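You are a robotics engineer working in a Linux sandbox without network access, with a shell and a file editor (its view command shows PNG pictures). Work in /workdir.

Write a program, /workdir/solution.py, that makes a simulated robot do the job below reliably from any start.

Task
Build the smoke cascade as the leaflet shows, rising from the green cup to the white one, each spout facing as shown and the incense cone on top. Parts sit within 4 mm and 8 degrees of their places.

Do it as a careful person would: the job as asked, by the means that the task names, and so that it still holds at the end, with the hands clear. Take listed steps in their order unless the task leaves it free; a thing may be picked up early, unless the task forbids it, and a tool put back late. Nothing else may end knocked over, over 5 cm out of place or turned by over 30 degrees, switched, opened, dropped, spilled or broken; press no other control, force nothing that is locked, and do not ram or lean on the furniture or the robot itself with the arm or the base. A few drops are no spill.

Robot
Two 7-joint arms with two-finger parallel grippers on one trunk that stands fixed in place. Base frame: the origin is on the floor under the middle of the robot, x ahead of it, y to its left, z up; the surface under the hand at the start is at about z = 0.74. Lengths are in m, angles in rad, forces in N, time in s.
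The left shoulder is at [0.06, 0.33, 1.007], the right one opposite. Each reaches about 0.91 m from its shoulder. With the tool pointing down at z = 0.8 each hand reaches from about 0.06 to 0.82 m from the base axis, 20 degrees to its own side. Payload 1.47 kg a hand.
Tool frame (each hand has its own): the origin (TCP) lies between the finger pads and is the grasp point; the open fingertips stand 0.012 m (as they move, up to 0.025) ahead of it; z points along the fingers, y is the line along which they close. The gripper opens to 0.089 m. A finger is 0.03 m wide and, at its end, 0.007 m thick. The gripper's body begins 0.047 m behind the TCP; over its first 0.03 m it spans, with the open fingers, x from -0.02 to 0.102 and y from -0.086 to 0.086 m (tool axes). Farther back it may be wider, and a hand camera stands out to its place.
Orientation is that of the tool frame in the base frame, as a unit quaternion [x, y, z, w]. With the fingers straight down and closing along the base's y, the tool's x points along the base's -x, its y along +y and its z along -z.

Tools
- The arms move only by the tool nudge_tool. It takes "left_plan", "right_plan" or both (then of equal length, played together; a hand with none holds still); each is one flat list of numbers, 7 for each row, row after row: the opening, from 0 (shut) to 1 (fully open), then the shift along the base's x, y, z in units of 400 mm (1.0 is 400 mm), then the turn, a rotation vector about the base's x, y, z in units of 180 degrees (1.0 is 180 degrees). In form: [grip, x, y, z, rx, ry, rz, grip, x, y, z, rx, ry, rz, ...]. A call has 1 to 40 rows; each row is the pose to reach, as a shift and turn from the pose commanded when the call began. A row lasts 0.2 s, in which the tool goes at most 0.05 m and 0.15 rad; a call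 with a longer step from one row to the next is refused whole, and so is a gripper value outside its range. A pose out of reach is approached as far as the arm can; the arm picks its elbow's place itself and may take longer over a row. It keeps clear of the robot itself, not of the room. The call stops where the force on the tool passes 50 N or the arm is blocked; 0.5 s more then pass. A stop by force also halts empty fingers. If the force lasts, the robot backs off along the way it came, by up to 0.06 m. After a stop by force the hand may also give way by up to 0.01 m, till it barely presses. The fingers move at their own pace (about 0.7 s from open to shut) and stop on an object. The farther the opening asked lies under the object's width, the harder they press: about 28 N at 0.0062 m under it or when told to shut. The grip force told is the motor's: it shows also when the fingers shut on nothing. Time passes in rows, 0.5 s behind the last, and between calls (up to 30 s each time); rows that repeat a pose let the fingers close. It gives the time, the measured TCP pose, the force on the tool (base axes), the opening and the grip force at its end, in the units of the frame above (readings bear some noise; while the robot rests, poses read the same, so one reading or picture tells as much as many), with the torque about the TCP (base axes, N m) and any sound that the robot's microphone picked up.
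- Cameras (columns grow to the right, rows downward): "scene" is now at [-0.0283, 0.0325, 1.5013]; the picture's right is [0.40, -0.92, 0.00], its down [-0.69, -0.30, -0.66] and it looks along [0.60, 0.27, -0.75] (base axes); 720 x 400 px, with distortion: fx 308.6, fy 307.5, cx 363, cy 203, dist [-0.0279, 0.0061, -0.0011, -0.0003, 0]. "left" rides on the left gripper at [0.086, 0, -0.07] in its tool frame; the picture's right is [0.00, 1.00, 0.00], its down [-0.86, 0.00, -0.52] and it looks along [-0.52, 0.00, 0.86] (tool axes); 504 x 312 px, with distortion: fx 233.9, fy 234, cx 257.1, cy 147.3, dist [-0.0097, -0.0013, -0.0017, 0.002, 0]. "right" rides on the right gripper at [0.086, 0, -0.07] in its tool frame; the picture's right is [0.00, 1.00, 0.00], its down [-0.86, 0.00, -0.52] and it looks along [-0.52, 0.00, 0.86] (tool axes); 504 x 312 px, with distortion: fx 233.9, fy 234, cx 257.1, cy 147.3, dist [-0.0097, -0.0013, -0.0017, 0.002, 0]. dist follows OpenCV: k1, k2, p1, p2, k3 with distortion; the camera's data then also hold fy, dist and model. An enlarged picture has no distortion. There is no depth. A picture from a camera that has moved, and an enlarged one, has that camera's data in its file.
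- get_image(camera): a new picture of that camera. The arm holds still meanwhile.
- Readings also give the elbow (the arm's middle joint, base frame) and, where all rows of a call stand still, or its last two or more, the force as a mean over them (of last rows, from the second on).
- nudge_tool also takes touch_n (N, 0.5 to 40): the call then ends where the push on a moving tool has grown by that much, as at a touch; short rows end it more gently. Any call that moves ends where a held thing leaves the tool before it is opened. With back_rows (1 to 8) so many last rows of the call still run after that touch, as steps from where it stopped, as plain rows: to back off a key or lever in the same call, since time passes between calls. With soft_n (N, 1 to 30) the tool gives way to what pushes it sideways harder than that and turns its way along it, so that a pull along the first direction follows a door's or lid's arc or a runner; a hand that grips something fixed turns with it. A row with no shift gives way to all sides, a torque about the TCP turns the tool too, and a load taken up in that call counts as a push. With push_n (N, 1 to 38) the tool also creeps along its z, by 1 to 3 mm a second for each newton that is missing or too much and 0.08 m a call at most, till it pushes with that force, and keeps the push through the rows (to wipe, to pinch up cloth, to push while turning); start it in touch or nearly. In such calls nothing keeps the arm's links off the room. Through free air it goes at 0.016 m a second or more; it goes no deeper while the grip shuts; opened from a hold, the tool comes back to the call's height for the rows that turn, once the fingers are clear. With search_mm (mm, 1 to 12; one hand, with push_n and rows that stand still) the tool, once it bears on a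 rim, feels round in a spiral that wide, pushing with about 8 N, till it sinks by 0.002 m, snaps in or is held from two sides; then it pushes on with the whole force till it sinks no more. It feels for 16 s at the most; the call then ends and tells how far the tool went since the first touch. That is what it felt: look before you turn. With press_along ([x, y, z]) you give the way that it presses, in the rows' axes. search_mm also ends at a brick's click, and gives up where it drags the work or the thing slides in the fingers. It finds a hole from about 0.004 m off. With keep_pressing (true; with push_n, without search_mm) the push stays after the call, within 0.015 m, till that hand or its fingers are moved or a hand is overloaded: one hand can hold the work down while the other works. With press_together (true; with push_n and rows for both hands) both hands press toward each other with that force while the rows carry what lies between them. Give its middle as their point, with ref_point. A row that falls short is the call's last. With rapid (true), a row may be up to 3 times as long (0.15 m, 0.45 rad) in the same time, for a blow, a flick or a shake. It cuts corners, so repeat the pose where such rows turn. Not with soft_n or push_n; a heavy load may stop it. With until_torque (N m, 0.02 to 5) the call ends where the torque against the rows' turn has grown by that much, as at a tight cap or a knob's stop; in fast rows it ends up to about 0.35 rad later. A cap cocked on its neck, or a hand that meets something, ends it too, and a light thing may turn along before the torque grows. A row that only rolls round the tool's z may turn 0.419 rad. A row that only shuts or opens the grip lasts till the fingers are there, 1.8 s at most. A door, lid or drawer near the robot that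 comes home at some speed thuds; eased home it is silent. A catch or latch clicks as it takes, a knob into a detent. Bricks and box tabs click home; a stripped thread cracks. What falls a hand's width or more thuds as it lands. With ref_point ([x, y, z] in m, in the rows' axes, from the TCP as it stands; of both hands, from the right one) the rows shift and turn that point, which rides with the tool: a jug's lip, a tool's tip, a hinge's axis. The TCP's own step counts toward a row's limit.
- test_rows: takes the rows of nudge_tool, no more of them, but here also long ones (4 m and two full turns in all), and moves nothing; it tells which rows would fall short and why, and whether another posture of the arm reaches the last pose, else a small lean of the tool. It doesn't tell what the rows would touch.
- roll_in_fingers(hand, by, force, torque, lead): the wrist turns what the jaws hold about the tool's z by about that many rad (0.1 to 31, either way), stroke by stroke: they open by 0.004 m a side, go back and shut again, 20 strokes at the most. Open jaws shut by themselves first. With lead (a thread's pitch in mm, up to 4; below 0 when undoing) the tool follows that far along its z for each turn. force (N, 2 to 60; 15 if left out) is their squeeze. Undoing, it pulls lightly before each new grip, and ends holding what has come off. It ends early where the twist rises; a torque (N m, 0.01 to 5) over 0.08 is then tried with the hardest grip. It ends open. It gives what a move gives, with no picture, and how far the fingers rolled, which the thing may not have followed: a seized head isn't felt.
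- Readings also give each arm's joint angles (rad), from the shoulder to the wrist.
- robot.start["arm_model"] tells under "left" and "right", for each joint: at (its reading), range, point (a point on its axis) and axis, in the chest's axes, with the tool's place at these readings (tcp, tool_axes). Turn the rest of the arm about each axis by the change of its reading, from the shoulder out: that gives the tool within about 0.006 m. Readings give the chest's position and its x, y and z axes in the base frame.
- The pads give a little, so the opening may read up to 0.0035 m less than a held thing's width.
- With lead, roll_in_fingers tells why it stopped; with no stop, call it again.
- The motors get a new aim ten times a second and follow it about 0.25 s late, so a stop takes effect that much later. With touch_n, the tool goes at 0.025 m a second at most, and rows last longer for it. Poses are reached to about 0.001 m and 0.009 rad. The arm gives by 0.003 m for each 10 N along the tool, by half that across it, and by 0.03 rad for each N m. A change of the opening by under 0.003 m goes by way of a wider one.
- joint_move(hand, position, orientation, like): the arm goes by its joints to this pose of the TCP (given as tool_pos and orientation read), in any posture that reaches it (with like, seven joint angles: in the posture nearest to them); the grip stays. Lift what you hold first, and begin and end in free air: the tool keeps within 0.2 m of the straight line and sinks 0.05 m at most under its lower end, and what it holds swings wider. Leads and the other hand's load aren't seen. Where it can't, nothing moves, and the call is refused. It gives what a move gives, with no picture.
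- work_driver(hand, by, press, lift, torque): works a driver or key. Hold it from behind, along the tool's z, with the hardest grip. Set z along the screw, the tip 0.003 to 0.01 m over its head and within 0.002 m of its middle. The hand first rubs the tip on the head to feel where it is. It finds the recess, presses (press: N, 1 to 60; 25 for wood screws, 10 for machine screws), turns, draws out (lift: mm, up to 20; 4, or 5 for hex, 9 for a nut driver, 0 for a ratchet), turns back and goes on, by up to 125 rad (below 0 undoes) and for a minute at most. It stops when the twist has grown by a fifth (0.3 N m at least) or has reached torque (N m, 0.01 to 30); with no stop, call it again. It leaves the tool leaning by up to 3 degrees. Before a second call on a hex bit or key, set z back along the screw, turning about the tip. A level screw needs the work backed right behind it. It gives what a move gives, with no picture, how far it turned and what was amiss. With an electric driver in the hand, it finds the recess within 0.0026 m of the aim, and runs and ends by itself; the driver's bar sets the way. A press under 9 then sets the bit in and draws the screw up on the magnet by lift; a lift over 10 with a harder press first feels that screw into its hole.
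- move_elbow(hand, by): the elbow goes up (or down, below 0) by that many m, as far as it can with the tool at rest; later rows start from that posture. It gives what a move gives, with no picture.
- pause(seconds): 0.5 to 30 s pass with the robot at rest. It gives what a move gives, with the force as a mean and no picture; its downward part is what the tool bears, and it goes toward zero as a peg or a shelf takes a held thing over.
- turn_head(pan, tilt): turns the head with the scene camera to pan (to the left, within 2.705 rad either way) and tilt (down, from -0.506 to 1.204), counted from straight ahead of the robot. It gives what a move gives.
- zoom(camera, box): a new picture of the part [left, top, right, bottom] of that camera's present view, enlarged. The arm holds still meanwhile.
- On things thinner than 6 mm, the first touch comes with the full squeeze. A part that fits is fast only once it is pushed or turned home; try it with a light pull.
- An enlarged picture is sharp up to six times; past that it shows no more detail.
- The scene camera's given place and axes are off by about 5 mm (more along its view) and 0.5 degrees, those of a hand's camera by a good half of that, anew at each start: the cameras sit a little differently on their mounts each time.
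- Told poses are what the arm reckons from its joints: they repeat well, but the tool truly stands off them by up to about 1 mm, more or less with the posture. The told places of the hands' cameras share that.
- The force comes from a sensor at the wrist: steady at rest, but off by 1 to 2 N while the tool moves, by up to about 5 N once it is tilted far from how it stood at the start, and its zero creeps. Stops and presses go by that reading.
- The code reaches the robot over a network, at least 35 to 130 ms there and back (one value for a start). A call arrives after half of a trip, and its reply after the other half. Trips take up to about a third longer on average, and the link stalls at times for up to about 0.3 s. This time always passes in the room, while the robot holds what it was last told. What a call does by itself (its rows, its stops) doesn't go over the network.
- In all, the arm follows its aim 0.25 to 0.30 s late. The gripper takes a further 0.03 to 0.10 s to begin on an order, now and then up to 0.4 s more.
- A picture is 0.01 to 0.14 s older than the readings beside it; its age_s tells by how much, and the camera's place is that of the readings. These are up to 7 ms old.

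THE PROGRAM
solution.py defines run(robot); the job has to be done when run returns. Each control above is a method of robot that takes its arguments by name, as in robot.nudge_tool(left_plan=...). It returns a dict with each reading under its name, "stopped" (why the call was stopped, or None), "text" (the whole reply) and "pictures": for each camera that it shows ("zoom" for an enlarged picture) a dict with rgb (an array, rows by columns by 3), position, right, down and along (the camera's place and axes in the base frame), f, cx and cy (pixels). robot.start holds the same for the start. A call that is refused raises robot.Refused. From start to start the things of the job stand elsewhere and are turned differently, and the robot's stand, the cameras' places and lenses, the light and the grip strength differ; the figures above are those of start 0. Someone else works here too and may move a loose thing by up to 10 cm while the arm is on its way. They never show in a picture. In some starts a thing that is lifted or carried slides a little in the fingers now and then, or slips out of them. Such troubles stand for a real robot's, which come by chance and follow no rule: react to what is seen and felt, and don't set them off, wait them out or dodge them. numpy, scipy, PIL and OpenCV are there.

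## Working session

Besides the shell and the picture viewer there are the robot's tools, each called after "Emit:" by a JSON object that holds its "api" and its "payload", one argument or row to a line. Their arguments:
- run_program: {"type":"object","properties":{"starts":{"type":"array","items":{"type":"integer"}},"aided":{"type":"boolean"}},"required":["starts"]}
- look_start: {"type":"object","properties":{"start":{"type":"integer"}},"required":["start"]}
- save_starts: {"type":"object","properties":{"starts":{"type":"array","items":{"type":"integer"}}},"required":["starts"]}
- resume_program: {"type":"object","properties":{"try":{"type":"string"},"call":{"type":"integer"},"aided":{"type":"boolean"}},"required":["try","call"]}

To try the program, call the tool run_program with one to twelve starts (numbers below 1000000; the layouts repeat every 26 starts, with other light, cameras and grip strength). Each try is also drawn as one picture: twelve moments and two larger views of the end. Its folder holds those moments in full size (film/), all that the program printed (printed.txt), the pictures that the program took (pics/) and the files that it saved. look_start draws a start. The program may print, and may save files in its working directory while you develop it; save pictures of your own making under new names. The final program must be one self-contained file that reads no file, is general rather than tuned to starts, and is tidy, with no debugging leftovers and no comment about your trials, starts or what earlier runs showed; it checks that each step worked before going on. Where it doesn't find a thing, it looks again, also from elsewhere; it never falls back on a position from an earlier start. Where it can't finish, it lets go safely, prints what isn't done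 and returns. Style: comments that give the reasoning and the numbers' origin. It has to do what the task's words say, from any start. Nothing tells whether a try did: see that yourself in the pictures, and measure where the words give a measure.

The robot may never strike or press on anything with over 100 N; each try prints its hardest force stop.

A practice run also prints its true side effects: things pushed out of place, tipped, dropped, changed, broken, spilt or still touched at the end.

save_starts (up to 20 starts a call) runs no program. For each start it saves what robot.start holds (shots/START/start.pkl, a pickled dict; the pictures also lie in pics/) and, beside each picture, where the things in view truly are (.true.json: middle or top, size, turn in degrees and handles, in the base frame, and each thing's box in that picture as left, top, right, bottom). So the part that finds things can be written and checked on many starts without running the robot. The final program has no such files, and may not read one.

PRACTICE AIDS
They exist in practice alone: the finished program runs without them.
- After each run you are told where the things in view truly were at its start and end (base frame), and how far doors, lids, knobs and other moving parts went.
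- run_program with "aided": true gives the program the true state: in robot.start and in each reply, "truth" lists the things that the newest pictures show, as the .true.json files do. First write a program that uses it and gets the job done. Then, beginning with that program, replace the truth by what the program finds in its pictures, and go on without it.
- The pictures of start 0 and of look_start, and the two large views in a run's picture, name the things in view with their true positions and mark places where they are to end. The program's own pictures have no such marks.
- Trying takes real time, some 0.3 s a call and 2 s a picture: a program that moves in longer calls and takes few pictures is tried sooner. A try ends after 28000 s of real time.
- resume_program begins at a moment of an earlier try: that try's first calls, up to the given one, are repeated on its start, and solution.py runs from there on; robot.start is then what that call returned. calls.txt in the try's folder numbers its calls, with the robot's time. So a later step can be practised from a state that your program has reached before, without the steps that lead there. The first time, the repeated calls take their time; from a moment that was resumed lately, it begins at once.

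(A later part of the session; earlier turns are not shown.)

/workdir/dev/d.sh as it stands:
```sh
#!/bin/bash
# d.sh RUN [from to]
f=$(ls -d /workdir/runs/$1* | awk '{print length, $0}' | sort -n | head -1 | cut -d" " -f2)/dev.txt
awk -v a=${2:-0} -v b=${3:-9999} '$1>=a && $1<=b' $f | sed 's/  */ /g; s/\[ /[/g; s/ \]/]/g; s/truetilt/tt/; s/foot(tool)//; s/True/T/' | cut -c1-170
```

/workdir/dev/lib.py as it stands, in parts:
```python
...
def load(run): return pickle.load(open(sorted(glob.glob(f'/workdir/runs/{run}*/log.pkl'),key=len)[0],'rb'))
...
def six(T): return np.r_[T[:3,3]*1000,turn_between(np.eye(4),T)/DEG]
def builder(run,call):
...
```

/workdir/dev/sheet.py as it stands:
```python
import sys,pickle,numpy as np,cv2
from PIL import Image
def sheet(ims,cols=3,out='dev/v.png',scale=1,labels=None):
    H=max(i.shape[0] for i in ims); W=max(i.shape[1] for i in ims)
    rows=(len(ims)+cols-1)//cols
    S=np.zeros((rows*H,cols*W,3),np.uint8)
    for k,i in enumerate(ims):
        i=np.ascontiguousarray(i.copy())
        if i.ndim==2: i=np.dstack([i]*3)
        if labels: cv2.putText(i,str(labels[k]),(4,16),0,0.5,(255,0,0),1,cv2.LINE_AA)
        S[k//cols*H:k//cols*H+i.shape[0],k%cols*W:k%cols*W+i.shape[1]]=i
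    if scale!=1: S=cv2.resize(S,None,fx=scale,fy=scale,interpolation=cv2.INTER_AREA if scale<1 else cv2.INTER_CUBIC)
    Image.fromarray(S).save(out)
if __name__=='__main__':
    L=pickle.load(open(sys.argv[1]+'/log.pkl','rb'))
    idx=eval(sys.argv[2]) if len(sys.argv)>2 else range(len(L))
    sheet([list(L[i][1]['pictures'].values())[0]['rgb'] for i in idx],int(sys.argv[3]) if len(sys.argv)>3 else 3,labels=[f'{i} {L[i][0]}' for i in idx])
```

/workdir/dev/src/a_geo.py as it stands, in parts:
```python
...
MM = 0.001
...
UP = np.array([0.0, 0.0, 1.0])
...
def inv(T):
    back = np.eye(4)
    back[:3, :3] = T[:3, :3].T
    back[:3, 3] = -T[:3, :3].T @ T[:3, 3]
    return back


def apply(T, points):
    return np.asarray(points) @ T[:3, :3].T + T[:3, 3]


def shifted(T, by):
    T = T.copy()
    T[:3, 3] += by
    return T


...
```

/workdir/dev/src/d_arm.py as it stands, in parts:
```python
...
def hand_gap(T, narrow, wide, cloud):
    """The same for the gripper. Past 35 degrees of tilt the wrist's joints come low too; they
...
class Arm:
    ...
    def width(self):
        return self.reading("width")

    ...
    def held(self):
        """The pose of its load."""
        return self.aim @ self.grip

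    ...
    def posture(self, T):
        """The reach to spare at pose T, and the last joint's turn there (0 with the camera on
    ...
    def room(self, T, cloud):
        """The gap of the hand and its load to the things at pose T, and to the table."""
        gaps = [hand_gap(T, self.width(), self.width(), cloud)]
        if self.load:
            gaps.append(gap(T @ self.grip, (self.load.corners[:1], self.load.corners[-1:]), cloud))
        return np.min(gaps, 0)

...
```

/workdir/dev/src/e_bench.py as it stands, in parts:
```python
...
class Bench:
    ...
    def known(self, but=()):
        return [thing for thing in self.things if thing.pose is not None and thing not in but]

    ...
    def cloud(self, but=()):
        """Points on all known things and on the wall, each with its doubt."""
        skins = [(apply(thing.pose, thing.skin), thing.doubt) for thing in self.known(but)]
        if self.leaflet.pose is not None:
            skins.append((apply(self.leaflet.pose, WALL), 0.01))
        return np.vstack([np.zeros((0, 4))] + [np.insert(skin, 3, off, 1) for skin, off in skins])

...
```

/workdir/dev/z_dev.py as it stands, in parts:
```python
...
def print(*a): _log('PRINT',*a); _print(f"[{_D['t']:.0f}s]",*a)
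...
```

```bash
cd /workdir/dev; cat lib.py q2.py; cat z_dev.py | head -120; ls ../tries/035_start42 2>/dev/null || ls ..
```

```text
import sys,pickle,glob,time,json
sys.path.insert(0,'/workdir/dev')
from sheet import sheet
for _f in sorted(glob.glob('/workdir/dev/src/[a-y]_*.py')): exec(compile(open(_f).read(),_f,'exec'))
np.set_printoptions(precision=2,suppress=True,linewidth=200)
def load(run): return pickle.load(open(sorted(glob.glob(f'/workdir/runs/{run}*/log.pkl'),key=len)[0],'rb'))
def pic(r): return list(r['pictures'].values())[0]
def draw(v,items,k=1,gamma=0.7,occ=(),count=400):
    im=cv2.resize((255*(v.rgb/255.)**gamma).astype(np.uint8),None,fx=k,fy=k,interpolation=cv2.INTER_CUBIC)
    for i,(m,T) in enumerate(items):
        for p in v.project(outline(v,m,T,[o for j,o in enumerate(items) if j!=i]+list(occ),count)[0]):
            if np.abs(p).max()<5000: cv2.circle(im,tuple(np.round(((p+0.5)*k-0.5)*16).astype(int)),10,(255,0,0),-1,cv2.LINE_AA,4)
    return im
def toolT(s,h):
    T=pose(s[h+'_tool_pos']); T[:3,:3]=Rotation.from_quat(s[h+'_orientation']).as_matrix(); return T
def six(T): return np.r_[T[:3,3]*1000,turn_between(np.eye(4),T)/DEG]
def builder(run,call):
    st=load(run)['states']; st=st[max(k for k in st if k<=call)]
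    b=Builder(type('R',(),{'start':{**st['arms'][0]['reply'],'pictures':st['cams'],'head pan, tilt':[0,0]}})); N={t.name:t for t in b.bench.things}
    for n,(P,d,on,last) in st['things'].items(): N[n].pose,N[n].doubt,N[n].on,N[n].last=P,d,on and N[on],last
    b.spots=st['spots']
    for n,P in st.get('origins',{}).items(): N[n].origin=P
    for a,s in zip(b.arms,st['arms']):
        a.__dict__.update(s); a.load=s['load'] and N[s['load']]
        if st['arm']==a.side: b.arm=a
    return b,N
from lib import *
import types
def show(b,p):
    t0=time.time(); r=b.plan_turn(p)
    if r is NO_PLAN: print(p.name,'NONE',time.time()-t0); return
    T=r.start@r.hold; print(p.name,r.arm.side,round(r.cost,1),six(r.hold),r.place[:3,3],round(time.time()-t0,1))
b,N=builder('032_start10',842)
for n in('incense cone','collar','white cup'): show(b,N[n])
b,N=builder('032_start44',53)
print({n:(t.pose is not None and t.middle(),t.doubt) for n,t in N.items()})
for n in('shortest stem','long stem','longest stem','short stem'): show(b,N[n])


# ================================================================ development only
import pickle,time,traceback
np.set_printoptions(precision=1,suppress=True,linewidth=220)
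_D={'txt':[],'calls':[],'vis':[],'truth':[],'states':{},'t':0,'b':None}
def _log(*a): _D['txt'].append(f"{_D['t']:6.1f} #{len(_D['calls'])} "+' '.join(str(x) for x in a))
def _six(T): return np.r_[T[:3,3]*1000,turn_between(np.eye(4),T)/DEG]
_print=print
def print(*a): _log('PRINT',*a); _print(f"[{_D['t']:.0f}s]",*a)
def _pack(r): return {**r,'pictures':{k:{**v,'rgb':cv2.imencode('.png',v['rgb'])[1]} for k,v in r.get('pictures',{}).items()}}
class _Rec:
    def __init__(s,robot): _D['tape']=[_pack(robot.start)]; s.robot=robot; s.start=robot.start; s.Refused=robot.Refused
    def __getattr__(s,n):
        def f(**kw):
            r=getattr(s.robot,n)(**kw); _D['tape'].append((n,kw,_pack(r))); _D['calls'].append((n,kw,{k:v for k,v in r.items() if k!='pictures'})); _D['t']=r.get('time',_D['t'])
            if 'truth' in r: _D['truth']=r['truth']
            for l in r['text'].split('\n'):
                if any(w in l for w in('sound','heard','thud','click','crack')): _log('TEXT',l)
            if r.get('stopped') and 'as much as was asked' not in r['stopped']: _log('STOP',r['stopped'])
            return r
        return f
def _true(t,T):
    for x in _D['truth']:
        if x['name'].replace(' spouted','').replace('black ','').replace('brass cone ','')==t.name and norm(np.array(x['centre'])-t.middle(T))<0.15:
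            if t.name=='leaflet': return ''
            return f"err {(apply(T,t.corners.mean(0))-x['centre'])*1000} {wrap(yaw_of(T)-x['yaw']*DEG,t.period or 1e-9)/DEG:.1f} truetilt {x['tilt']}"
    return ''
def _snap(kind,view,name,extra=None):
    B=_D['b'].bench; a=_D['b'].arm
    _D['vis'].append(dict(kind=kind,name=name,png=cv2.imencode('.png',view.rgb.astype(np.uint8))[1],T=view.T,f=view.f,c=view.centre,t=_D['t'],
        state={t.name:(t.pose,t.doubt,t.on and t.on.name) for t in B.things},hand=view.hand and dict(width=a.width(),aim=a.aim,load=a.load and a.load.name,grip=a.grip),truth=_D['truth'],extra=extra))
    return _D['vis'][-1]
def _wrap(cls,name):
    def deco(g):
        f=getattr(cls,name); setattr(cls,name,lambda *a,**k:g(f,*a,**k))
    return deco
@_wrap(Bench,'settle')
def _(f,*a): _D['settle']=f(*a); return _D['settle']
@_wrap(Bench,'track')
def _(f,s,view,t,*a):
    d=_snap('track',view,t.name); P=t.pose; r=f(s,view,t,*a); T,sc,sh=_D['settle']; d['out']=t.pose if r else T
    _log(f"v{len(_D['vis'])-1} track {t.name} {r} m{sc:.2f} sh{sh:.2f} d{(t.top(d['out'])-t.top(P))[:2]*1000} {turn_between(P,d['out'])[2]/DEG:.1f}",_true(t,d['out'])); return r
@_wrap(Bench,'find')
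def _(f,s,views,t,c,reach,*k):
    ds=[_snap('find',v,t.name,(c,reach)) for v in views] if k or t.name in('basin','leaflet','stem holder') else []
    t0=time.time(); r=f(s,views,t,c,reach,*k)
    for d in ds: d['out']=t.pose if r else None
    _log(f"v{len(_D['vis'])-1} find {t.name} {r} {time.time()-t0:.1f}s",f"lean{lean_of(t.pose)/DEG:.0f} "+_true(t,t.pose) if r else ''); return r
@_wrap(Bench,'tumble')
def _(f,*a): r=f(*a); _D.setdefault('tumbles',[]).append(r); return r
@_wrap(Bench,'pin_down')
def _(f,s,views,t):
    ds=[_snap('pin',v,t.name) for v in views]; t0=time.time(); _D['tumbles']=[]; r=f(s,views,t); T=t.pose if r else max(_D['tumbles'],key=lambda x:x[1])[0]
    for d in ds: d['out']=T
    _log(f"v{len(_D['vis'])-2} pin {t.name} {r} {time.time()-t0:.1f}s lean{lean_of(T)/DEG:.0f} up{(T-t.laid(T))[2,3]*1000:.1f}",_true(t,T),' '.join(f'{lean_of(P)/DEG:.0f}:{m:.2f}' for P,m in _D['tumbles'])); return r
@_wrap(Builder,'check_grip')
def _(f,s,arm,view,**k):
    d=_snap('grip',view,arm.load.name); G=arm.grip; d['out']=arm.aim@G; f(s,arm,view,**k); d['out']=arm.aim@arm.grip; p=arm.load
    _log(f"v{len(_D['vis'])-1} grip {p.name} w{arm.width()*1000:.1f} m{match(view,p.mesh,d['out'],view.hand[:-1])[0]:.2f} foot(tool){(arm.grip-G)[:3,3]*1000} {turn_between(G,arm.grip)/DEG}",_true(p,d['out']))
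def _plan(f,s,p):
    t0=time.time(); r=f(s,p)
    if r is NO_PLAN: _log('PLAN',p.name,'NONE',f"{time.time()-t0:.1f}s"); return r
    T=r.start@r.hold; tl=lambda T:round(np.arcsin(-T[2,0])/DEG)
    _log(f"PLAN {p.name} {r.arm.side} c{r.cost:.1f} w{r.width*1000:.0f} tilt{tl(T)} post{np.array(r.arm.posture(T))*[1000,1]}",'' if r.place is None else f"-> {r.place[:2,3]*1000} tilt{tl(r.place@r.hold)} lean{lean_of(r.place)/DEG:.0f}",f"{time.time()-t0:.1f}s"); return r
_wrap(Builder,'plan')(_plan); _wrap(Builder,'plan_turn')(_plan)
@_wrap(Bench,'in_place')
def _(f,s,views,p):
    r=f(s,views,p); m,h=np.array([match(v,p.mesh,p.pose,s.blockers(v,p,p.pose)) for v in views]).T
    _log('AUDIT',len(views),p.name,r,f"{m@h/(h.sum()+1e-9):.2f}/{h.sum():.1f}"); return r
@_wrap(Arm,'lower')
def _(f,s,depth,force):
    r=f(s,depth,force); _log(f"lower {depth*1000:.1f} left {r*1000:.1f} F{s.reading('wrist_force')} {'touch' if s.reply['stopped'] else ''} side{s.aim[:3,:2].T@(s.measured()-s.aim)[:3,3]*1000}"); return r
@_wrap(Arm,'ease')
def _(f,s,h,zero):
    n=len(_D['calls']); A=s.aim; r=f(s,h,zero); C=[c[2] for c in _D['calls'][n:]]
    _log(f"ease left {r*1000:.1f} side{A[:3,:2].T@(s.aim-A)[:3,3]*1000}",' '.join(f"{(c[s.side+'_tool_pos'][2]+s.offset[2]-h)*1000:.0f}"+(f"/{norm(c[s.side+'_wrist_force']-zero):.0f}" if norm(c[s.side+'_wrist_force']-zero)>1.5 else '') for c in C)); return r
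def _state(b):
    return dict(things={t.name:(t.pose,t.doubt,t.on and t.on.name,t.last) for t in b.bench.things},spots=b.spots,origins={p.name:p.origin for p in b.bench.parts},arm=b.arm and b.arm.side,
        arms=[dict(mount=a.mount,offset=a.offset,aim=a.aim,opening=a.opening,grip=a.grip,reply={k:v for k,v in a.reply.items() if k!='pictures'},load=a.load and a.load.name) for a in b.arms],
        cams={k:{**v,'rgb':np.zeros(v['rgb'].shape,bool)} for k,v in b.robot.start['pictures'].items()})
@_wrap(Builder,'recover')
def _(f,s,*a,**k): _D['states'][len(_D['calls'])]=_state(s); _log('STATE'); return f(s,*a,**k)
@_wrap(Builder,'advance')
def _(f,s,*a): _D['states'][len(_D['calls'])]=_state(s); return f(s,*a)
@_wrap(Arm,'move')
def _(f,s,T,*a,**k):
    try: f(s,T,*a,**k)
    except Trouble: _log('MOVEFAIL',_six(T),_six(s.aim),s.reading('joint angles'),s.posture(T)); raise
    if norm(np.array(s.reading('wrist_force')))>8: _log('FORCE',s.reading('wrist_force'))
@_wrap(Arm,'calibrate')
def _(f,s): r=f(s); _log('calib',s.side,r,_six(inv(MOUNT)@s.mount)); return r
def _tb(f,s,*a):
    try: return f(s,*a)
    except Trouble: raise
    except Exception: _log(traceback.format_exc()); _print(traceback.format_exc()[-600:]); raise
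for _n in('survey','build'): _wrap(Builder,_n)(_tb)
@_wrap(Builder,'__init__')
def _(f,s,robot): _D['b']=s; f(s,robot)
_run=run
def run(robot):
    t0=time.time()
    try: _run(_Rec(robot))
    except Exception: _log(traceback.format_exc()); _print(traceback.format_exc()[-600:])
    finally:
        _log('real',round(time.time()-t0)); open('dev.txt','w').write('\n'.join(_D['txt'])+'\n'); pickle.dump({k:_D[k] for k in('calls','vis','states')},open('log.pkl','wb')); pickle.dump(_D['tape'],open('tape.pkl','wb'))
__pycache__
dev
pics
runs
shots
solution.py
start0
```

```bash
cd /workdir/dev; ./e.sh 035_start42 | tail -70; cat e.sh; cat x6.py
```

```text
 175.0 #118 v29 track white cup False m0.49 sh1.00 d[4.7 8.8] 2.0 err [5.2 -3.6 0.2] -89.0 tt 0
 179.2 #120 v30 track white cup False m0.47 sh1.00 d[4.9 7.4] 1.2 err [5.4 -5. 0.2] -89.7 tt 0
 179.2 #120 PLAN short stem left c1.2 w12 tilt0 post[203.1 -1.3] 0.1s
 195.9 #129 TEXT heard: thud
 198.6 #131 DROP short stem at [309.7 644.7 864.6] basin 275.2916859641027
 201.6 #133 v32 find short stem T 2.4s lean0 err [1.1 -0.1 0.] 1.8 tt 0
 210.3 #137 v35 pin short stem T 6.5s lean0 up0.0 err [0.6 0.5 0.] -0.9 tt 0
 223.9 #141 AUDIT 2 green cup T 0.60/1.9
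 227.5 #143 v39 track white cup False m0.55 sh1.00 d[5.6 7.8] 1.2 err [6.1 -4.7 0.2] -89.8 tt 0
 231.8 #145 v40 track white cup False m0.39 sh1.00 d[4.4 7.3] 1.1 err [5. -5.1 0.2] -89.9 tt 0
 231.8 #145 PLAN short stem left c1.2 w12 tilt0 post[139.1 0.2] 0.1s
 246.3 #154 STOP stopped in row 12 (left hand): the held thing left the tool; the commanded pose is now the measured one
 247.9 #155 MOVEFAIL [488. 434.2 921. 52.6 172.1 -0.] [431. 502.9 915.8 -96.2 -152. 0.2] [-0.471, -0.136, 0.035, 2.347, 0.005, 0.93, 1.573] (np.float64(0.1984669729579503
 247.9 #155 PRINT Trying again: the short stem has slipped out of the fingers.
 249.9 #157 v42 find short stem T 2.2s lean0 err [1. -0.5 -0.] 1.3 tt 0
 258.2 #161 v45 pin short stem T 3.9s lean0 up0.0 err [0.1 0.3 0.] 0.4 tt 0
 269.6 #165 AUDIT 2 green cup T 0.59/1.9
 269.6 #165 PLAN short stem left c1.0 w12 tilt0 post[126. -0.8] 0.4s
 306.5 #196 PLAN yellow cup left c1.3 w52 tilt8 post[59.5 -0.5] 0.1s
 325.5 #207 DROP yellow cup at [408. 384.1 844.3] basin 113.79465303894725
 327.4 #209 v57 find yellow cup T 7.1s lean117 err [27.7 -1. 39.7] -87.3 tt 54
 339.4 #213 v60 pin yellow cup T 13.7s lean54 up0.0 err [-0.5 1. 2.1] -0.6 tt 54
 339.4 #213 PLAN yellow cup left c7.4 w65 tilt-6 post[98.9 2.3] -> [600. 120.] tilt48 lean0 0.8s
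 384.4 #229 v62 track yellow cup False m0.07 sh1.00 d[-14.7 -5.2] 25.7 
 388.6 #231 v63 track yellow cup False m0.06 sh1.00 d[34.3 22.3] -8.0 
 390.5 #233 v64 find yellow cup False 3.3s 
 397.9 #235 v65 find yellow cup False 3.2s 
 406.9 #237 v66 find yellow cup False 3.7s 
 417.8 #244 v70 find yellow cup T 18.7s lean38 err [-20.8 -23.7 -0.5] 107.4 tt 54
 443.6 #249 v71 pin yellow cup T 14.2s lean54 up0.0 err [-0.6 0.5 2.1] -0.1 tt 54
 443.6 #249 PLAN yellow cup left c48.1 w26 tilt-6 post[33.7 -0.8] -> [560. 146.9] tilt-6 lean54 1.3s
 481.6 #266 v73 find yellow cup T 3.1s lean12 err [-1.9 11.3 -0.2] -3.6 tt 54
 490.2 #270 v74 pin yellow cup T 8.8s lean55 up0.0 err [-0.5 1.4 2.1] 0.2 tt 54
 499.3 #272 PLAN yellow cup left c-1.6 w65 tilt-24 post[219.2 1.5] -> [560. 160.] tilt31 lean0 0.6s
 530.6 #291 AUDIT 2 green cup T 0.60/2.0
 530.6 #291 PLAN yellow cup left c0.2 w52 tilt0 post[198.3 -1.] 0.0s
 562.9 #315 PLAN long stem left c0.8 w12 tilt0 post[192. 1.5] 0.1s
 580.8 #324 TEXT heard: thud
 583.5 #326 DROP long stem at [507.8 481.5 921.5] basin 32.61561260469837
 589.7 #330 v89 pin long stem False 9.1s lean14 up5.1 err [54.1 -34. 21.9] 25.7 tt 97
 601.2 #332 v91 find long stem T 4.2s lean69 err [1.1 -0.2 -8.8] 18.5 tt 97
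 611.7 #336 v94 pin long stem T 8.4s lean84 up22.4 err [0.6 0.8 1.9] 17.7 tt 97
 611.7 #336 PLAN long stem left c44.2 w12 tilt0 post[132.9 0.7] -> [648.7 120.] tilt0 lean96 0.9s
 647.3 #352 v96 find long stem T 4.0s lean89 err [0.4 2. 2.2] 16.0 tt 90
 656.6 #356 v97 pin long stem T 3.2s lean90 up0.0 err [-0.2 1.8 0.] 3.9 tt 90
 656.6 #356 PLAN long stem left c6.2 w12 tilt-42 post[175.7 -0.7] -> [600. 120.] tilt48 lean0 1.0s
 694.7 #373 AUDIT 2 green cup T 0.54/1.8
 694.7 #373 AUDIT 2 yellow cup T 0.66/2.0
 694.7 #373 PLAN long stem left c0.8 w12 tilt0 post[136.3 -0.9] 0.0s
 735.8 #405 PLAN blue cup left c0.1 w48 tilt0 post[131.2 -1.6] 0.0s
 753.3 #416 DROP blue cup at [554.9 424. 886.] basin 59.87847896046937
 755.1 #418 v110 find blue cup T 3.3s lean5 err [-11.6 2.2 -6.2] -91.8 tt 0
 764.8 #422 v113 pin blue cup T 13.6s lean0 up10.4 err [-1. 1.2 2.6] 0.3 tt 0
 786.5 #426 AUDIT 2 green cup T 0.63/1.8
 786.5 #426 AUDIT 2 yellow cup T 0.68/2.0
 786.5 #426 PLAN blue cup NONE 2.7s
 786.5 #426 PLAN blue cup NONE 9.6s
 786.5 #426 PLAN long stem left c-7.2 w12 tilt0 post[209.9 -0.6] -> [600. 120.] tilt0 lean0 0.6s
 821.2 #439 PLAN blue cup NONE 10.8s
 821.2 #439 PLAN yellow cup left c-9.7 w63 tilt0 post[176.8 -0.3] -> [440. 280.] tilt0 lean0 9.9s
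 858.7 #453 PLAN blue cup left c0.3 w62 tilt-6 post[204.2 -0.5] -> [640. 240.] tilt-6 lean0 5.9s
 877.0 #462 PRINT Trying again: no way is free for the left arm.
 877.0 #462 PRINT Trying again: no way is free for the left arm.
 877.0 #462 PRINT Trying again: no way is free for the left arm.
 877.0 #462 PRINT Trying again: no way is free for the left arm.
 877.0 #462 PRINT Trying again: no way is free for the left arm.
 877.0 #462 PRINT Trying again: no way is free for the left arm.
 877.0 #462 PRINT Trying again: no way is free for the left arm.
 877.0 #462 PRINT Stopped: no way is free for the left arm.
 891.6 #467 PRINT Not fitted: yellow cup, long stem, blue cup, longest stem, white cup, collar, incense cone.
#!/bin/bash
./d.sh $1 $2 $3 | grep -E 'DROP|PLAN|pin|find|PRINT|MOVEFAIL|STOP|FORCE|False|TEXT|AUDIT' | grep -v 'again: dropped' | sed -E 's/ [0-9]+:0\.[0-9]+//g' | cut -c1-170
# deliberate drops on the way: every part once, at a random distance after lift-off
import random
DROP_P=0.6; DROP_MAX=0.22
def _drops(robot): 
    if 'rnd' not in _D: _D['rnd']=random.Random(int(sum(robot.start['left_joint angles'])*1e4)+SEED); _D['drop']={}
    return _D['rnd']
SEED=5
@_wrap(Arm,'move')
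def _(f,s,T,step=0.04):
    r=_drops(s.robot); p=s.load
    if p is not None:
        D=_D['drop']
        if p.name not in D: D[p.name]=r.uniform(0.04,DROP_MAX) if r.random()<DROP_P else 1e9
        d=norm((T-s.aim)[:3,3])
        if D[p.name]<d and step==0.04:
            poses=s.line(s.aim,T,step); k=int(D[p.name]/d*len(poses)); D[p.name]=1e9; poses=(poses+[T]*3)[:k+3]
            v=np.ravel([(s.opening/WIDEST,*(P-s.aim)[:3,3]/0.4,*turn_between(s.aim,P)/np.pi) for P in poses]).tolist(); rows={s.side+'_plan':v}
            for i in range(k,len(poses)): v[7*i]=min(1,(s.width()+0.008)/WIDEST)
            s.reply=s.robot.nudge_tool(**rows); s.aim=poses[-1]; s.robot.pause(seconds=1); s.open_to(s.opening)
            P=poses[k]@s.grip; p.last=p.middle(P); _log('DROP',p.name,'at',p.last*1000,'basin',norm((p.last-_D['b'].bench.basin.middle())[:2])*1000)
            raise Trouble('dropped')
        D[p.name]-=d*(step==0.04)
    return f(s,T,step)
@_wrap(Builder,'insert')
def _(f,s,arm):
    try: return f(s,arm)
    finally: _D['drop'][arm.load.name if arm.load else '']=1e9
@_wrap(Arm,'ease')
def _(f,s,*a): _D['drop'][s.load.name]=1e9; return f(s,*a)
_print0=_print
def _print(*a):
    if 'dropped' not in a[-1]: _print0(*[str(x)[:110] for x in a])
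```

```bash
cd /workdir/dev; cat > q5.py <<'E'
from lib import *
b,N=builder('035_start42',462)
arm=b.arm; cloud=b.bench.cloud()
print(arm.load.name, six(arm.aim), arm.room(arm.aim,cloud)*1000)
for up in (0,5,10,20,40,60,80,120,170,230):
    T=shifted(arm.aim,UP*up*MM); print(up, arm.room(T,cloud)*1000, hand_gap(T,arm.width(),arm.width(),cloud)*1000, arm.posture(T))
for t in b.bench.known(): print(t.name, six(t.pose), t.doubt, t.on and t.on.name)
print(six(arm.held()))
E
python3 q5.py
```

```text
Traceback (most recent call last):
  File "/workdir/dev/q5.py", line 2, in <module>
    b,N=builder('035_start42',462)
        ~~~~~~~^^^^^^^^^^^^^^^^^^^
  File "/workdir/dev/lib.py", line 19, in builder
    b=Builder(type('R',(),{'start':{**st['arms'][0]['reply'],'pictures':st['cams'],'head pan, tilt':[0,0]}})); N={t.name:t for t in b.bench.things}
  File "/workdir/dev/src/f_job.py", line 22, in __init__
    self.troubles = Trouble, robot.Refused
                             ^^^^^^^^^^^^^
AttributeError: type object 'R' has no attribute 'Refused'
```

```bash
cd /workdir/dev; sed -i "s/type('R',(),{'start'/type('R',(),{'Refused':KeyError,'start'/" lib.py; python3 q5.py
```

```text
blue cup [ 553.64  425.76  812.84 -168.47  -57.01   -8.83] [-8.8  38.65]
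0 [-8.8  38.65] [ 2.8  51.27] (np.float64(0.20661586193700027), np.float64(-0.4819573574455123))
5 [-11.37  43.65] [ 2.83 56.27] (np.float64(0.20719278312128891), np.float64(-0.4814558223773239))
10 [-14.94  48.65] [ 3.35 61.27] (np.float64(0.2078301700966227), np.float64(-0.48095524835545345))
20 [-16.45  58.65] [ 4.06 71.27] (np.float64(0.2092851849085418), np.float64(-0.4799569734201037))
40 [-1.15 78.65] [10.61 91.27] (np.float64(0.21290673717394198), np.float64(-0.47797184619820315))
60 [16.15 98.65] [ 28.42 111.27] (np.float64(0.2174557408478746), np.float64(-0.47600181736704544))
80 [ 30.   118.65] [ 30.   131.27] (np.float64(0.22290227211751473), np.float64(-0.4740467304456025))
120 [ 30.   158.65] [ 30.   171.27] (np.float64(0.21265201986788723), np.float64(-0.47018076592283337))
170 [ 30.   208.65] [ 30.   221.27] (np.float64(0.19146361446692478), np.float64(-0.4654296448613308))
230 [ 30.   268.65] [ 30.   281.27] (np.float64(0.16046615868806935), np.float64(-0.459844554470767))
basin [499.96 448.52 740.    -0.     0.   -37.77] 0.0005 None
leaflet [522.46 548.63 740.     0.    -0.    48.14] 0.0009776843139410025 None
stem holder [360.69 677.01 740.     0.    -0.   132.93] 0.0005 None
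shortest stem [523.71 407.34 748.    -0.     0.   -37.77] 0.0005 basin
green cup [ 523.71  407.34  787.     -0.      0.   -127.77] 0.0005 shortest stem
short stem [488.93 434.29 748.    -0.     0.   -37.77] 0.0005 basin
yellow cup [440.  280.  740.    0.    0.  -67.5] 0.02 None
long stem [600. 120. 740.   0.   0. -90.] 0.02 None
longest stem [345.03 693.85 748.     0.    -0.   132.93] 0.0005 stem holder
white cup [241.08 645.88 740.    -0.     0.     6.04] 0.02 None
collar [703.83 178.51 740.     0.     0.     0.  ] 0.0005603843011781043 None
incense cone [541.25 235.96 740.     0.     0.     0.  ] 0.0005440288725907382 None
[550.96 430.64 778.65   0.     0.   -52.61]
```

```bash
cd /workdir/dev; ./e.sh 035_start48 380 900 | head -40; ls ../runs/035_start48 ../runs/035_start48/pics | tail -40; cat show2.py
```

```text
 389.0 #211 DROP short stem at [587.6 300. 839.3] basin 419.9918876272264
 390.9 #213 v49 find short stem T 2.5s lean0 err [-0.8 1.3 -0.] -0.1 tt 0
 399.7 #217 v52 pin short stem T 3.7s lean0 up0.0 err [-0.3 -0.4 0.] 0.4 tt 0
 417.4 #223 AUDIT 2 green cup T 0.62/1.9
 417.4 #223 PLAN short stem left c3.5 w12 tilt0 post[185.7 -0.1] 0.3s
 441.3 #234 STOP stopped in row 9 (left hand): the held thing left the tool; the commanded pose is now the measured one
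 442.9 #235 MOVEFAIL [542.8 -119.8 921.3 101.9 148.4 -0.] [570.2 114.4 896.9 -160.5 -81. -0.] [0.407, 0.349, -0.007, 1.798, 0.0, 0.998, 1.335] (np.float64(0.0432627474834
 442.9 #235 PRINT Trying again: the short stem has slipped out of the fingers.
 445.1 #237 v57 find short stem T 3.3s lean78 err [1.1 2.1 8.1] 27.3 tt 90
 453.6 #241 v60 pin short stem T 4.8s lean90 up0.0 err [-0.2 -0.7 0.1] -27.9 tt 90
 453.6 #241 PLAN short stem NONE 0.6s
 453.6 #241 PLAN longest stem left c-12.0 w12 tilt0 post[116.8 -1.7] -> [400. 0.] tilt0 lean0 0.8s
 481.1 #255 PLAN short stem NONE 0.8s
 481.1 #255 PRINT Trying again: no hold on the short stem is free and in reach.
 486.3 #258 v63 find short stem T 5.5s lean89 err [-0.4 -1. 0.8] -18.7 tt 90
 496.1 #262 v66 pin short stem T 4.0s lean90 up3.7 err [0.4 0.1 4.1] -26.6 tt 90
 496.1 #262 PLAN short stem NONE 0.6s
 496.1 #262 PRINT Trying again: no hold on the short stem is free and in reach.
 502.0 #264 v68 find short stem T 2.5s lean89 err [-1.2 1.4 0.8] -17.9 tt 90
 511.2 #268 v71 pin short stem T 3.0s lean90 up3.7 err [0.4 0.1 4.] -26.6 tt 90
 511.2 #268 PLAN short stem NONE 1.0s
 511.2 #268 PRINT Trying again: no hold on the short stem is free and in reach.
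 517.0 #270 v73 find short stem T 3.3s lean89 err [-0.8 -1.5 0.] -28.3 tt 90
 526.4 #274 v76 pin short stem T 5.1s lean90 up3.6 err [0.4 -0.1 3.9] -26.9 tt 90
 526.4 #274 PLAN short stem NONE 0.7s
 526.4 #274 PRINT Trying again: no hold on the short stem is free and in reach.
 532.5 #276 v78 find short stem T 2.9s lean89 err [-1.2 1.4 0.8] -18.1 tt 90
 541.8 #280 v81 pin short stem T 3.4s lean90 up3.8 err [0.5 0. 4.2] -26.7 tt 90
 541.8 #280 PLAN short stem NONE 0.7s
 541.8 #280 PRINT Trying again: no hold on the short stem is free and in reach.
 547.5 #282 v83 find short stem T 2.4s lean89 err [-1.4 -1.4 0.8] -37.0 tt 90
 556.6 #286 v86 pin short stem T 3.1s lean89 up0.0 err [0.3 0.3 1.] -27.5 tt 90
 556.6 #286 PLAN short stem NONE 0.7s
 556.6 #286 PRINT Stopped: no hold on the short stem is free and in reach.
 564.8 #287 PRINT Not fitted: short stem, yellow cup, long stem, blue cup, longest stem, white cup, collar, incense cone.
265_zoom.json
265_zoom.png
275_zoom.json
275_zoom.png
277_zoom.json
277_zoom.png
279_zoom.json
279_zoom.png
283_zoom.json
283_zoom.png
297_zoom.json
297_zoom.png
300_zoom.json
300_zoom.png
302_zoom.json
302_zoom.png
304_zoom.json
304_zoom.png
306_zoom.json
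306_zoom.png
308_zoom.json
308_zoom.png
310_zoom.json
310_zoom.png
313_zoom.json
313_zoom.png
315_zoom.json
315_zoom.png
317_zoom.json
317_zoom.png
319_zoom.json
319_zoom.png
321_zoom.json
321_zoom.png
324_zoom.json
324_zoom.png
326_zoom.json
326_zoom.png
328_zoom.json
328_zoom.png
# python3 show2.py RUN:i RUN:j ...
from show import *
B=Bench(); C={}; ims=[]; lab=[]
for a in sys.argv[1:]:
    r,i=a.split(':'); V=C.setdefault(r,None) or load(r)['vis']; C[r]=V
    for i in map(int,i.split(',')):
        im=overlay(V[i],B,1); ims.append(cv2.resize(im,(504,312),interpolation=cv2.INTER_AREA)); lab.append(f"{r[-2:]}:{i} {V[i]['kind']} {V[i]['name']}")
sheet(ims,3,'/workdir/dev/v.png',labels=lab)
```

```bash
cd /workdir/dev; python3 show2.py 035_start48:59,60,61,65,66,67; cat > q5.py <<'E'
from lib import *
b,N=builder('035_start48',255)
H=N['stem holder'].pose
for t in b.bench.known(): print(t.name, six(inv(H)@t.pose), t.doubt, t.on and t.on.name)
p=N['short stem']; print(apply(inv(H)@p.pose,np.array([[0,0,0],[0,0,p.height]]))*1000)
print(six(H))
E
python3 q5.py
```

```text
basin [-354.58  109.32   -0.     -0.     -0.   -161.73] 0.0011246432604824438 None
leaflet [-247.87  -35.7    -0.     -0.     -0.    -93.88] 0.00099808023045167 None
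stem holder [0. 0. 0. 0. 0. 0.] 0.0005 None
shortest stem [-402.    112.62    8.     -0.     -0.   -161.73] 0.0011246432604824438 basin
green cup [-402.    112.62   47.     -0.      0.    108.27] 0.0011246432604824438 shortest stem
short stem [-8.54 32.54  6.12 70.34 68.56 70.31] 0.02 None
yellow cup [189.93 153.3   -0.    -0.     0.   130.48] 0.0017228453045441913 None
long stem [-69.   0.   8.  -0.  -0.   0.] 0.0005 stem holder
blue cup [-514.34  174.59   -0.     -0.      0.    151.68] 0.02 None
longest stem [-228.98  264.92   -0.     -0.     -0.    -62.75] 0.02 None
white cup [-25.53 210.98  -0.    -0.     0.    88.42] 0.02 None
collar [-588.87   19.43   -0.     -0.     -0.    -92.75] 0.0016564489162162932 None
incense cone [-564.39  -34.87   -0.     -0.     -0.    -92.75] 0.0015753826412189173 None
[[-8.54 32.54  6.12]
 [65.46 32.49  6.14]]
[653.62 241.43 740.     0.     0.    92.75]
```

View /workdir/dev/v.png

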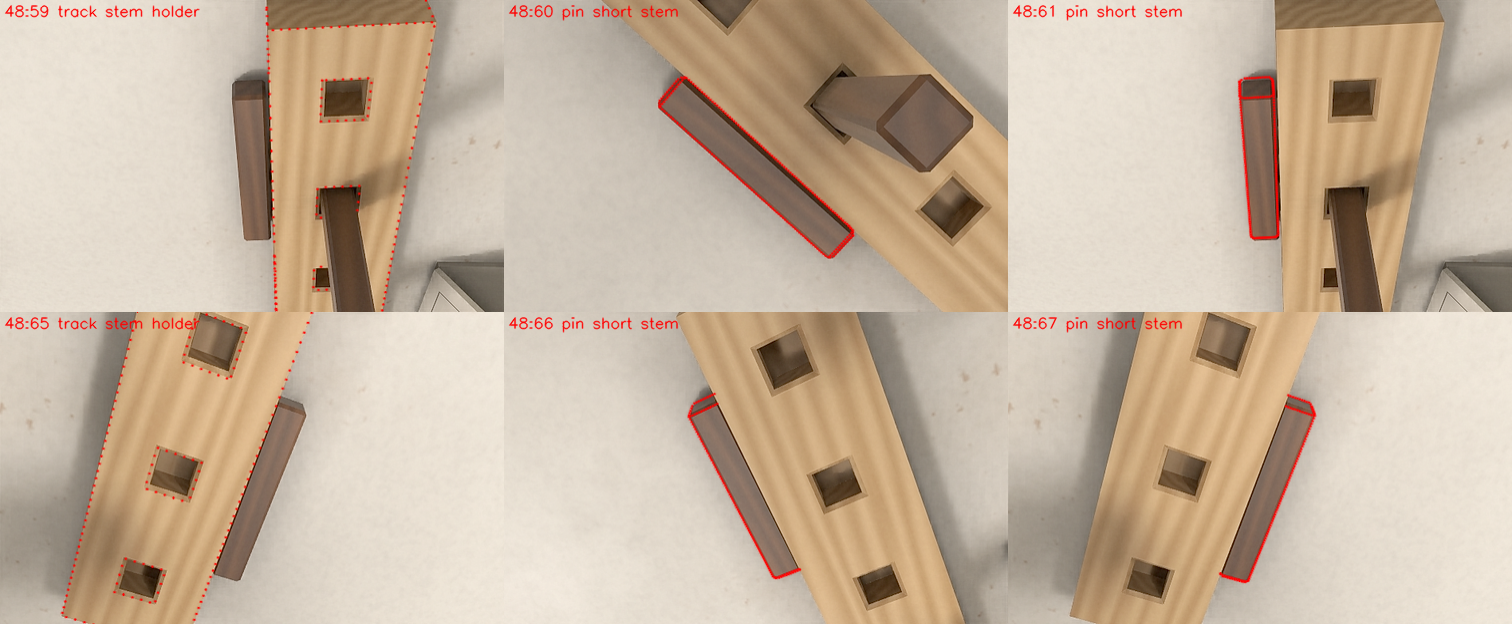

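```bash
cd /workdir/runs; ls -d */ | wc -l; for d in 0[1-3]*; do [ -f $d/dev.txt ] && { n=$(grep -c 'left the tool' $d/dev.txt); [ $n -gt 0 ] && { echo -n "$d: "; grep -A3 'left the tool' $d/dev.txt | grep PRINT | sed -E 's/ +#[0-9]+ PRINT//; s/Trying again: the//; s/has slipped out of the fingers//' | cut -c1-50| tr '\n' ';'; echo; }; }; done; ls -d 0[1-3]* | wc -l
```

```text
99
018_start32:  249.4  left arm: stopped in row 3 (left hand): th;
021_start38:  209.1  left arm: stopped in row 10 (left hand): t; 212.8 Not finished: stop for statistics.;
024_start41:  101.1  right arm: stopped in row 5 (right hand): ;
024_start48:  168.9  left arm: stopped in row 9 (left hand): th; 170.5  left arm: it fell short.; 442.5  left arm: stopped in row 5 (left hand): th;
026_start53:  263.9  right arm: stopped in row 3 (right hand): ; 289.9  right arm: stopped in row 3 (right hand): ; 316.1  right arm: stopped in row 3 (right hand): ; 344.9  right arm: stopped in row 5 (right hand): ;
027_start62:  689.9  left arm: stopped in row 3 (left hand): th;
031_start1:  112.3  right arm: stopped in row 1 (right hand): ;
031_start10:  614.3  left arm: stopped in row 5 (left hand): th;
032_start10: 1343.0  left arm: stopped in row 5 (left hand): th;1472.4  left arm: stopped in row 5 (left hand): th;
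033_start45:  193.4  left arm: stopped in row 5 (left hand): th;
033_start9:  355.1  left arm: stopped in row 5 (left hand): th;
035_start38:  489.5  blue cup .;
035_start42:  247.9  short stem .;
035_start48:  442.9  short stem .;
92
```

```bash
cd /workdir/runs; for d in 0[1-3]*; do [ -f $d/dev.txt ] && grep -q 'left the tool' $d/dev.txt && awk -v d=$d '/PLAN/{p=$4" "$5} / lower /{t=$1} /left the tool/{print d, $1, p, "after lower", $1-t}' $d/dev.txt; done; for d in 0[1-3]*; do [ -f $d/dev.txt ] && grep -c 'PLAN' $d/dev.txt; done | paste -sd+ | bc
```

```text
018_start32 249.4 white cup after lower 5
018_start32 249.4 white cup after lower 5
021_start38 209.1 yellow cup after lower 7.5
021_start38 209.1 yellow cup after lower 7.5
024_start41 101.1 green cup after lower 3.1
024_start41 101.1 green cup after lower 3.1
024_start48 168.9 short stem after lower 7.5
024_start48 168.9 short stem after lower 7.5
024_start48 442.5 yellow cup after lower 3.4
024_start48 442.5 yellow cup after lower 3.4
026_start53 262.2 green cup after lower 2.4
026_start53 263.9 green cup after lower 4.1
026_start53 288.2 green cup after lower 2.4
026_start53 289.9 green cup after lower 4.1
026_start53 314.5 green cup after lower 2.4
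026_start53 316.1 green cup after lower 4
026_start53 340.6 green cup after lower 1.8
026_start53 343.3 green cup after lower 4.5
026_start53 344.9 green cup after lower 6.1
027_start62 688.4 yellow cup after lower 2.3
027_start62 689.9 yellow cup after lower 3.8
031_start1 110.7 green cup after lower 4.4
031_start1 112.3 green cup after lower 6
031_start10 612.7 white cup after lower 3.8
031_start10 614.3 white cup after lower 5.4
032_start10 1341.4 collar left after lower 3.6
032_start10 1343.0 collar left after lower 5.2
032_start10 1392.9 collar right after lower 11
032_start10 1470.8 collar left after lower 4.3
032_start10 1472.4 collar left after lower 5.9
033_start45 191.6 yellow cup after lower 4.2
033_start45 193.4 yellow cup after lower 6
033_start9 353.5 white cup after lower 3.5
033_start9 355.1 white cup after lower 5.1
035_start38 487.9 blue cup after lower 4.4
035_start42 246.3 short stem after lower 7.6
035_start48 441.3 short stem after lower 7.3bash: bc: command not found
```

```bash
cd /workdir/dev; cat x7.py; echo ------; cat x8.py; echo -----; cat replay.py; echo ----; sed -n 236,246p ../runs/035_start48/calls.txt | cut -c1-200; cat d.sh
```

```text
# beliefs are shifted, which is as if the thing had been moved the other way
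import random
def _shove(b,t,lo=0.03):
    if 'rnd' not in _D: _D['rnd']=random.Random(int(sum(b.robot.start['left_joint angles'])*1e4))
    r=_D['rnd']; B=b.bench; fam=B.family(t); cl=cKDTree(B.cloud(fam)[:,:2])
    for _ in range(200):
        a=r.uniform(0,6.28); d=r.uniform(lo,0.1); v=np.array([np.cos(a),np.sin(a),0])*d
        T=shifted(turned(t.pose,UP*r.uniform(-0.3,0.3),t.middle()),v)
        if cl.query(apply(T,t.skin)[:,:2])[0].min()>0.02 and B.on_table(T[None,:3,3])[0]:
            _log('DROP shove',t.name,v*1000,turn_between(t.pose,T)[2]/DEG); B.set(t,T,t.doubt); return
_seen=set()
@_wrap(Builder,'fetch')
def _(f,s,p):
    if p.name not in _seen and p.name in('shortest stem','long stem','collar','incense cone'): _shove(s,p.base())
    _seen.add(p.name); return f(s,p)
@_wrap(Builder,'insert')
def _(f,s,arm):
    n=arm.load.name
    if 'i'+n not in _seen and n in('shortest stem','green cup','white cup'): _shove(s,s.bench.basin)
    _seen.add('i'+n); return f(s,arm)
------
# the head's first look misses some things; the job ends after the first tier
_miss={}
@_wrap(Bench,'find')
def _(f,s,views,t,*a,**k):
    if not _miss:
        n=int(sum(_D['b'].robot.start['left_joint angles'])*1e4)
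        _miss.update({x:1 for x in MISS})
    if _miss.get(t.name): _miss[t.name]=0; _log('DROP miss',t.name); return False
    return f(s,views,t,*a,**k)
MISS=['leaflet','stem holder','green cup','incense cone']
@_wrap(Builder,'next_part')
def _(f,s):
    p=f(s); return p if p is not None and s.bench.parts.index(p)<2 else None
-----
# replay.py RUN_start.. [xN.py] : feeds the recorded replies to the present source and compares the calls
import sys,glob,pickle,time,os
os.environ.setdefault('OMP_NUM_THREADS','1')
import numpy as np, cv2
class Diverged(BaseException): pass
def unpack(r): return {**r,'pictures':{k:{**v,'rgb':cv2.imdecode(v['rgb'],1)} for k,v in r['pictures'].items()}}
class Robot:
    class Refused(Exception): pass
    def __init__(s,tape): s.start=unpack(tape[0]); s.tape=tape; s.i=0; s.worst=0
    def __getattr__(s,n):
        def f(**kw):
            s.i+=1
            if s.i>=len(s.tape): raise Diverged('tape ended')
            m,k,r=s.tape[s.i]
            if m!=n or k.keys()!=kw.keys(): raise Diverged(f'call {s.i}: {n} {list(kw)} vs {m} {list(k)}')
            for a in k:
                if isinstance(k[a],str): d=k[a]!=kw[a]
                elif np.shape(k[a])!=np.shape(kw[a]): d=1e9
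                else: d=np.abs(np.array(k[a],float)-kw[a]).max()/(1000 if a=='box' else 1)
                s.worst=max(s.worst,d)
                if d>1e-3: raise Diverged(f'call {s.i}: {n} {a} differs by {d}')
            return unpack(r)
        return f
extra=[a for a in sys.argv[1:] if a.endswith('.py')]
for run in [a for a in sys.argv[1:] if a not in extra]:
    G={'__name__':'sol'}
    files=sorted(glob.glob('/workdir/dev/src/[a-y]_*.py'))+(['/workdir/dev/z_dev.py']+extra if extra else [])
    exec(compile(''.join(open(f).read() for f in files),'solution','exec'),G)
    R=Robot(pickle.load(open(f'/workdir/runs/{run}/tape.pkl','rb'))); t0=time.time(); os.chdir('/tmp')
    try: G['run'](R); print(run,'SAME' if R.i==len(R.tape)-1 else 'ENDED EARLY',R.i,f'{R.worst:.1e}',round(time.time()-t0))
    except Diverged as e: print(run,'DIVERGED',e,f'{R.worst:.1e}')
----
236 445.1 s nudge_tool
237 445.2 s zoom
238 450.3 s nudge_tool
239 450.4 s zoom
240 453.6 s nudge_tool
241 453.7 s zoom
242 460.0 s nudge_tool
243 462.1 s nudge_tool
244 463.2 s nudge_tool
245 463.3 s zoom
246 464.6 s nudge_tool
#!/bin/bash
# d.sh RUN [from to]
f=$(ls -d /workdir/runs/$1* | awk '{print length, $0}' | sort -n | head -1 | cut -d" " -f2)/dev.txt
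awk -v a=${2:-0} -v b=${3:-9999} '$1>=a && $1<=b' $f | sed 's/  */ /g; s/\[ /[/g; s/ \]/]/g; s/truetilt/tt/; s/foot(tool)//; s/True/T/' | cut -c1-170
```

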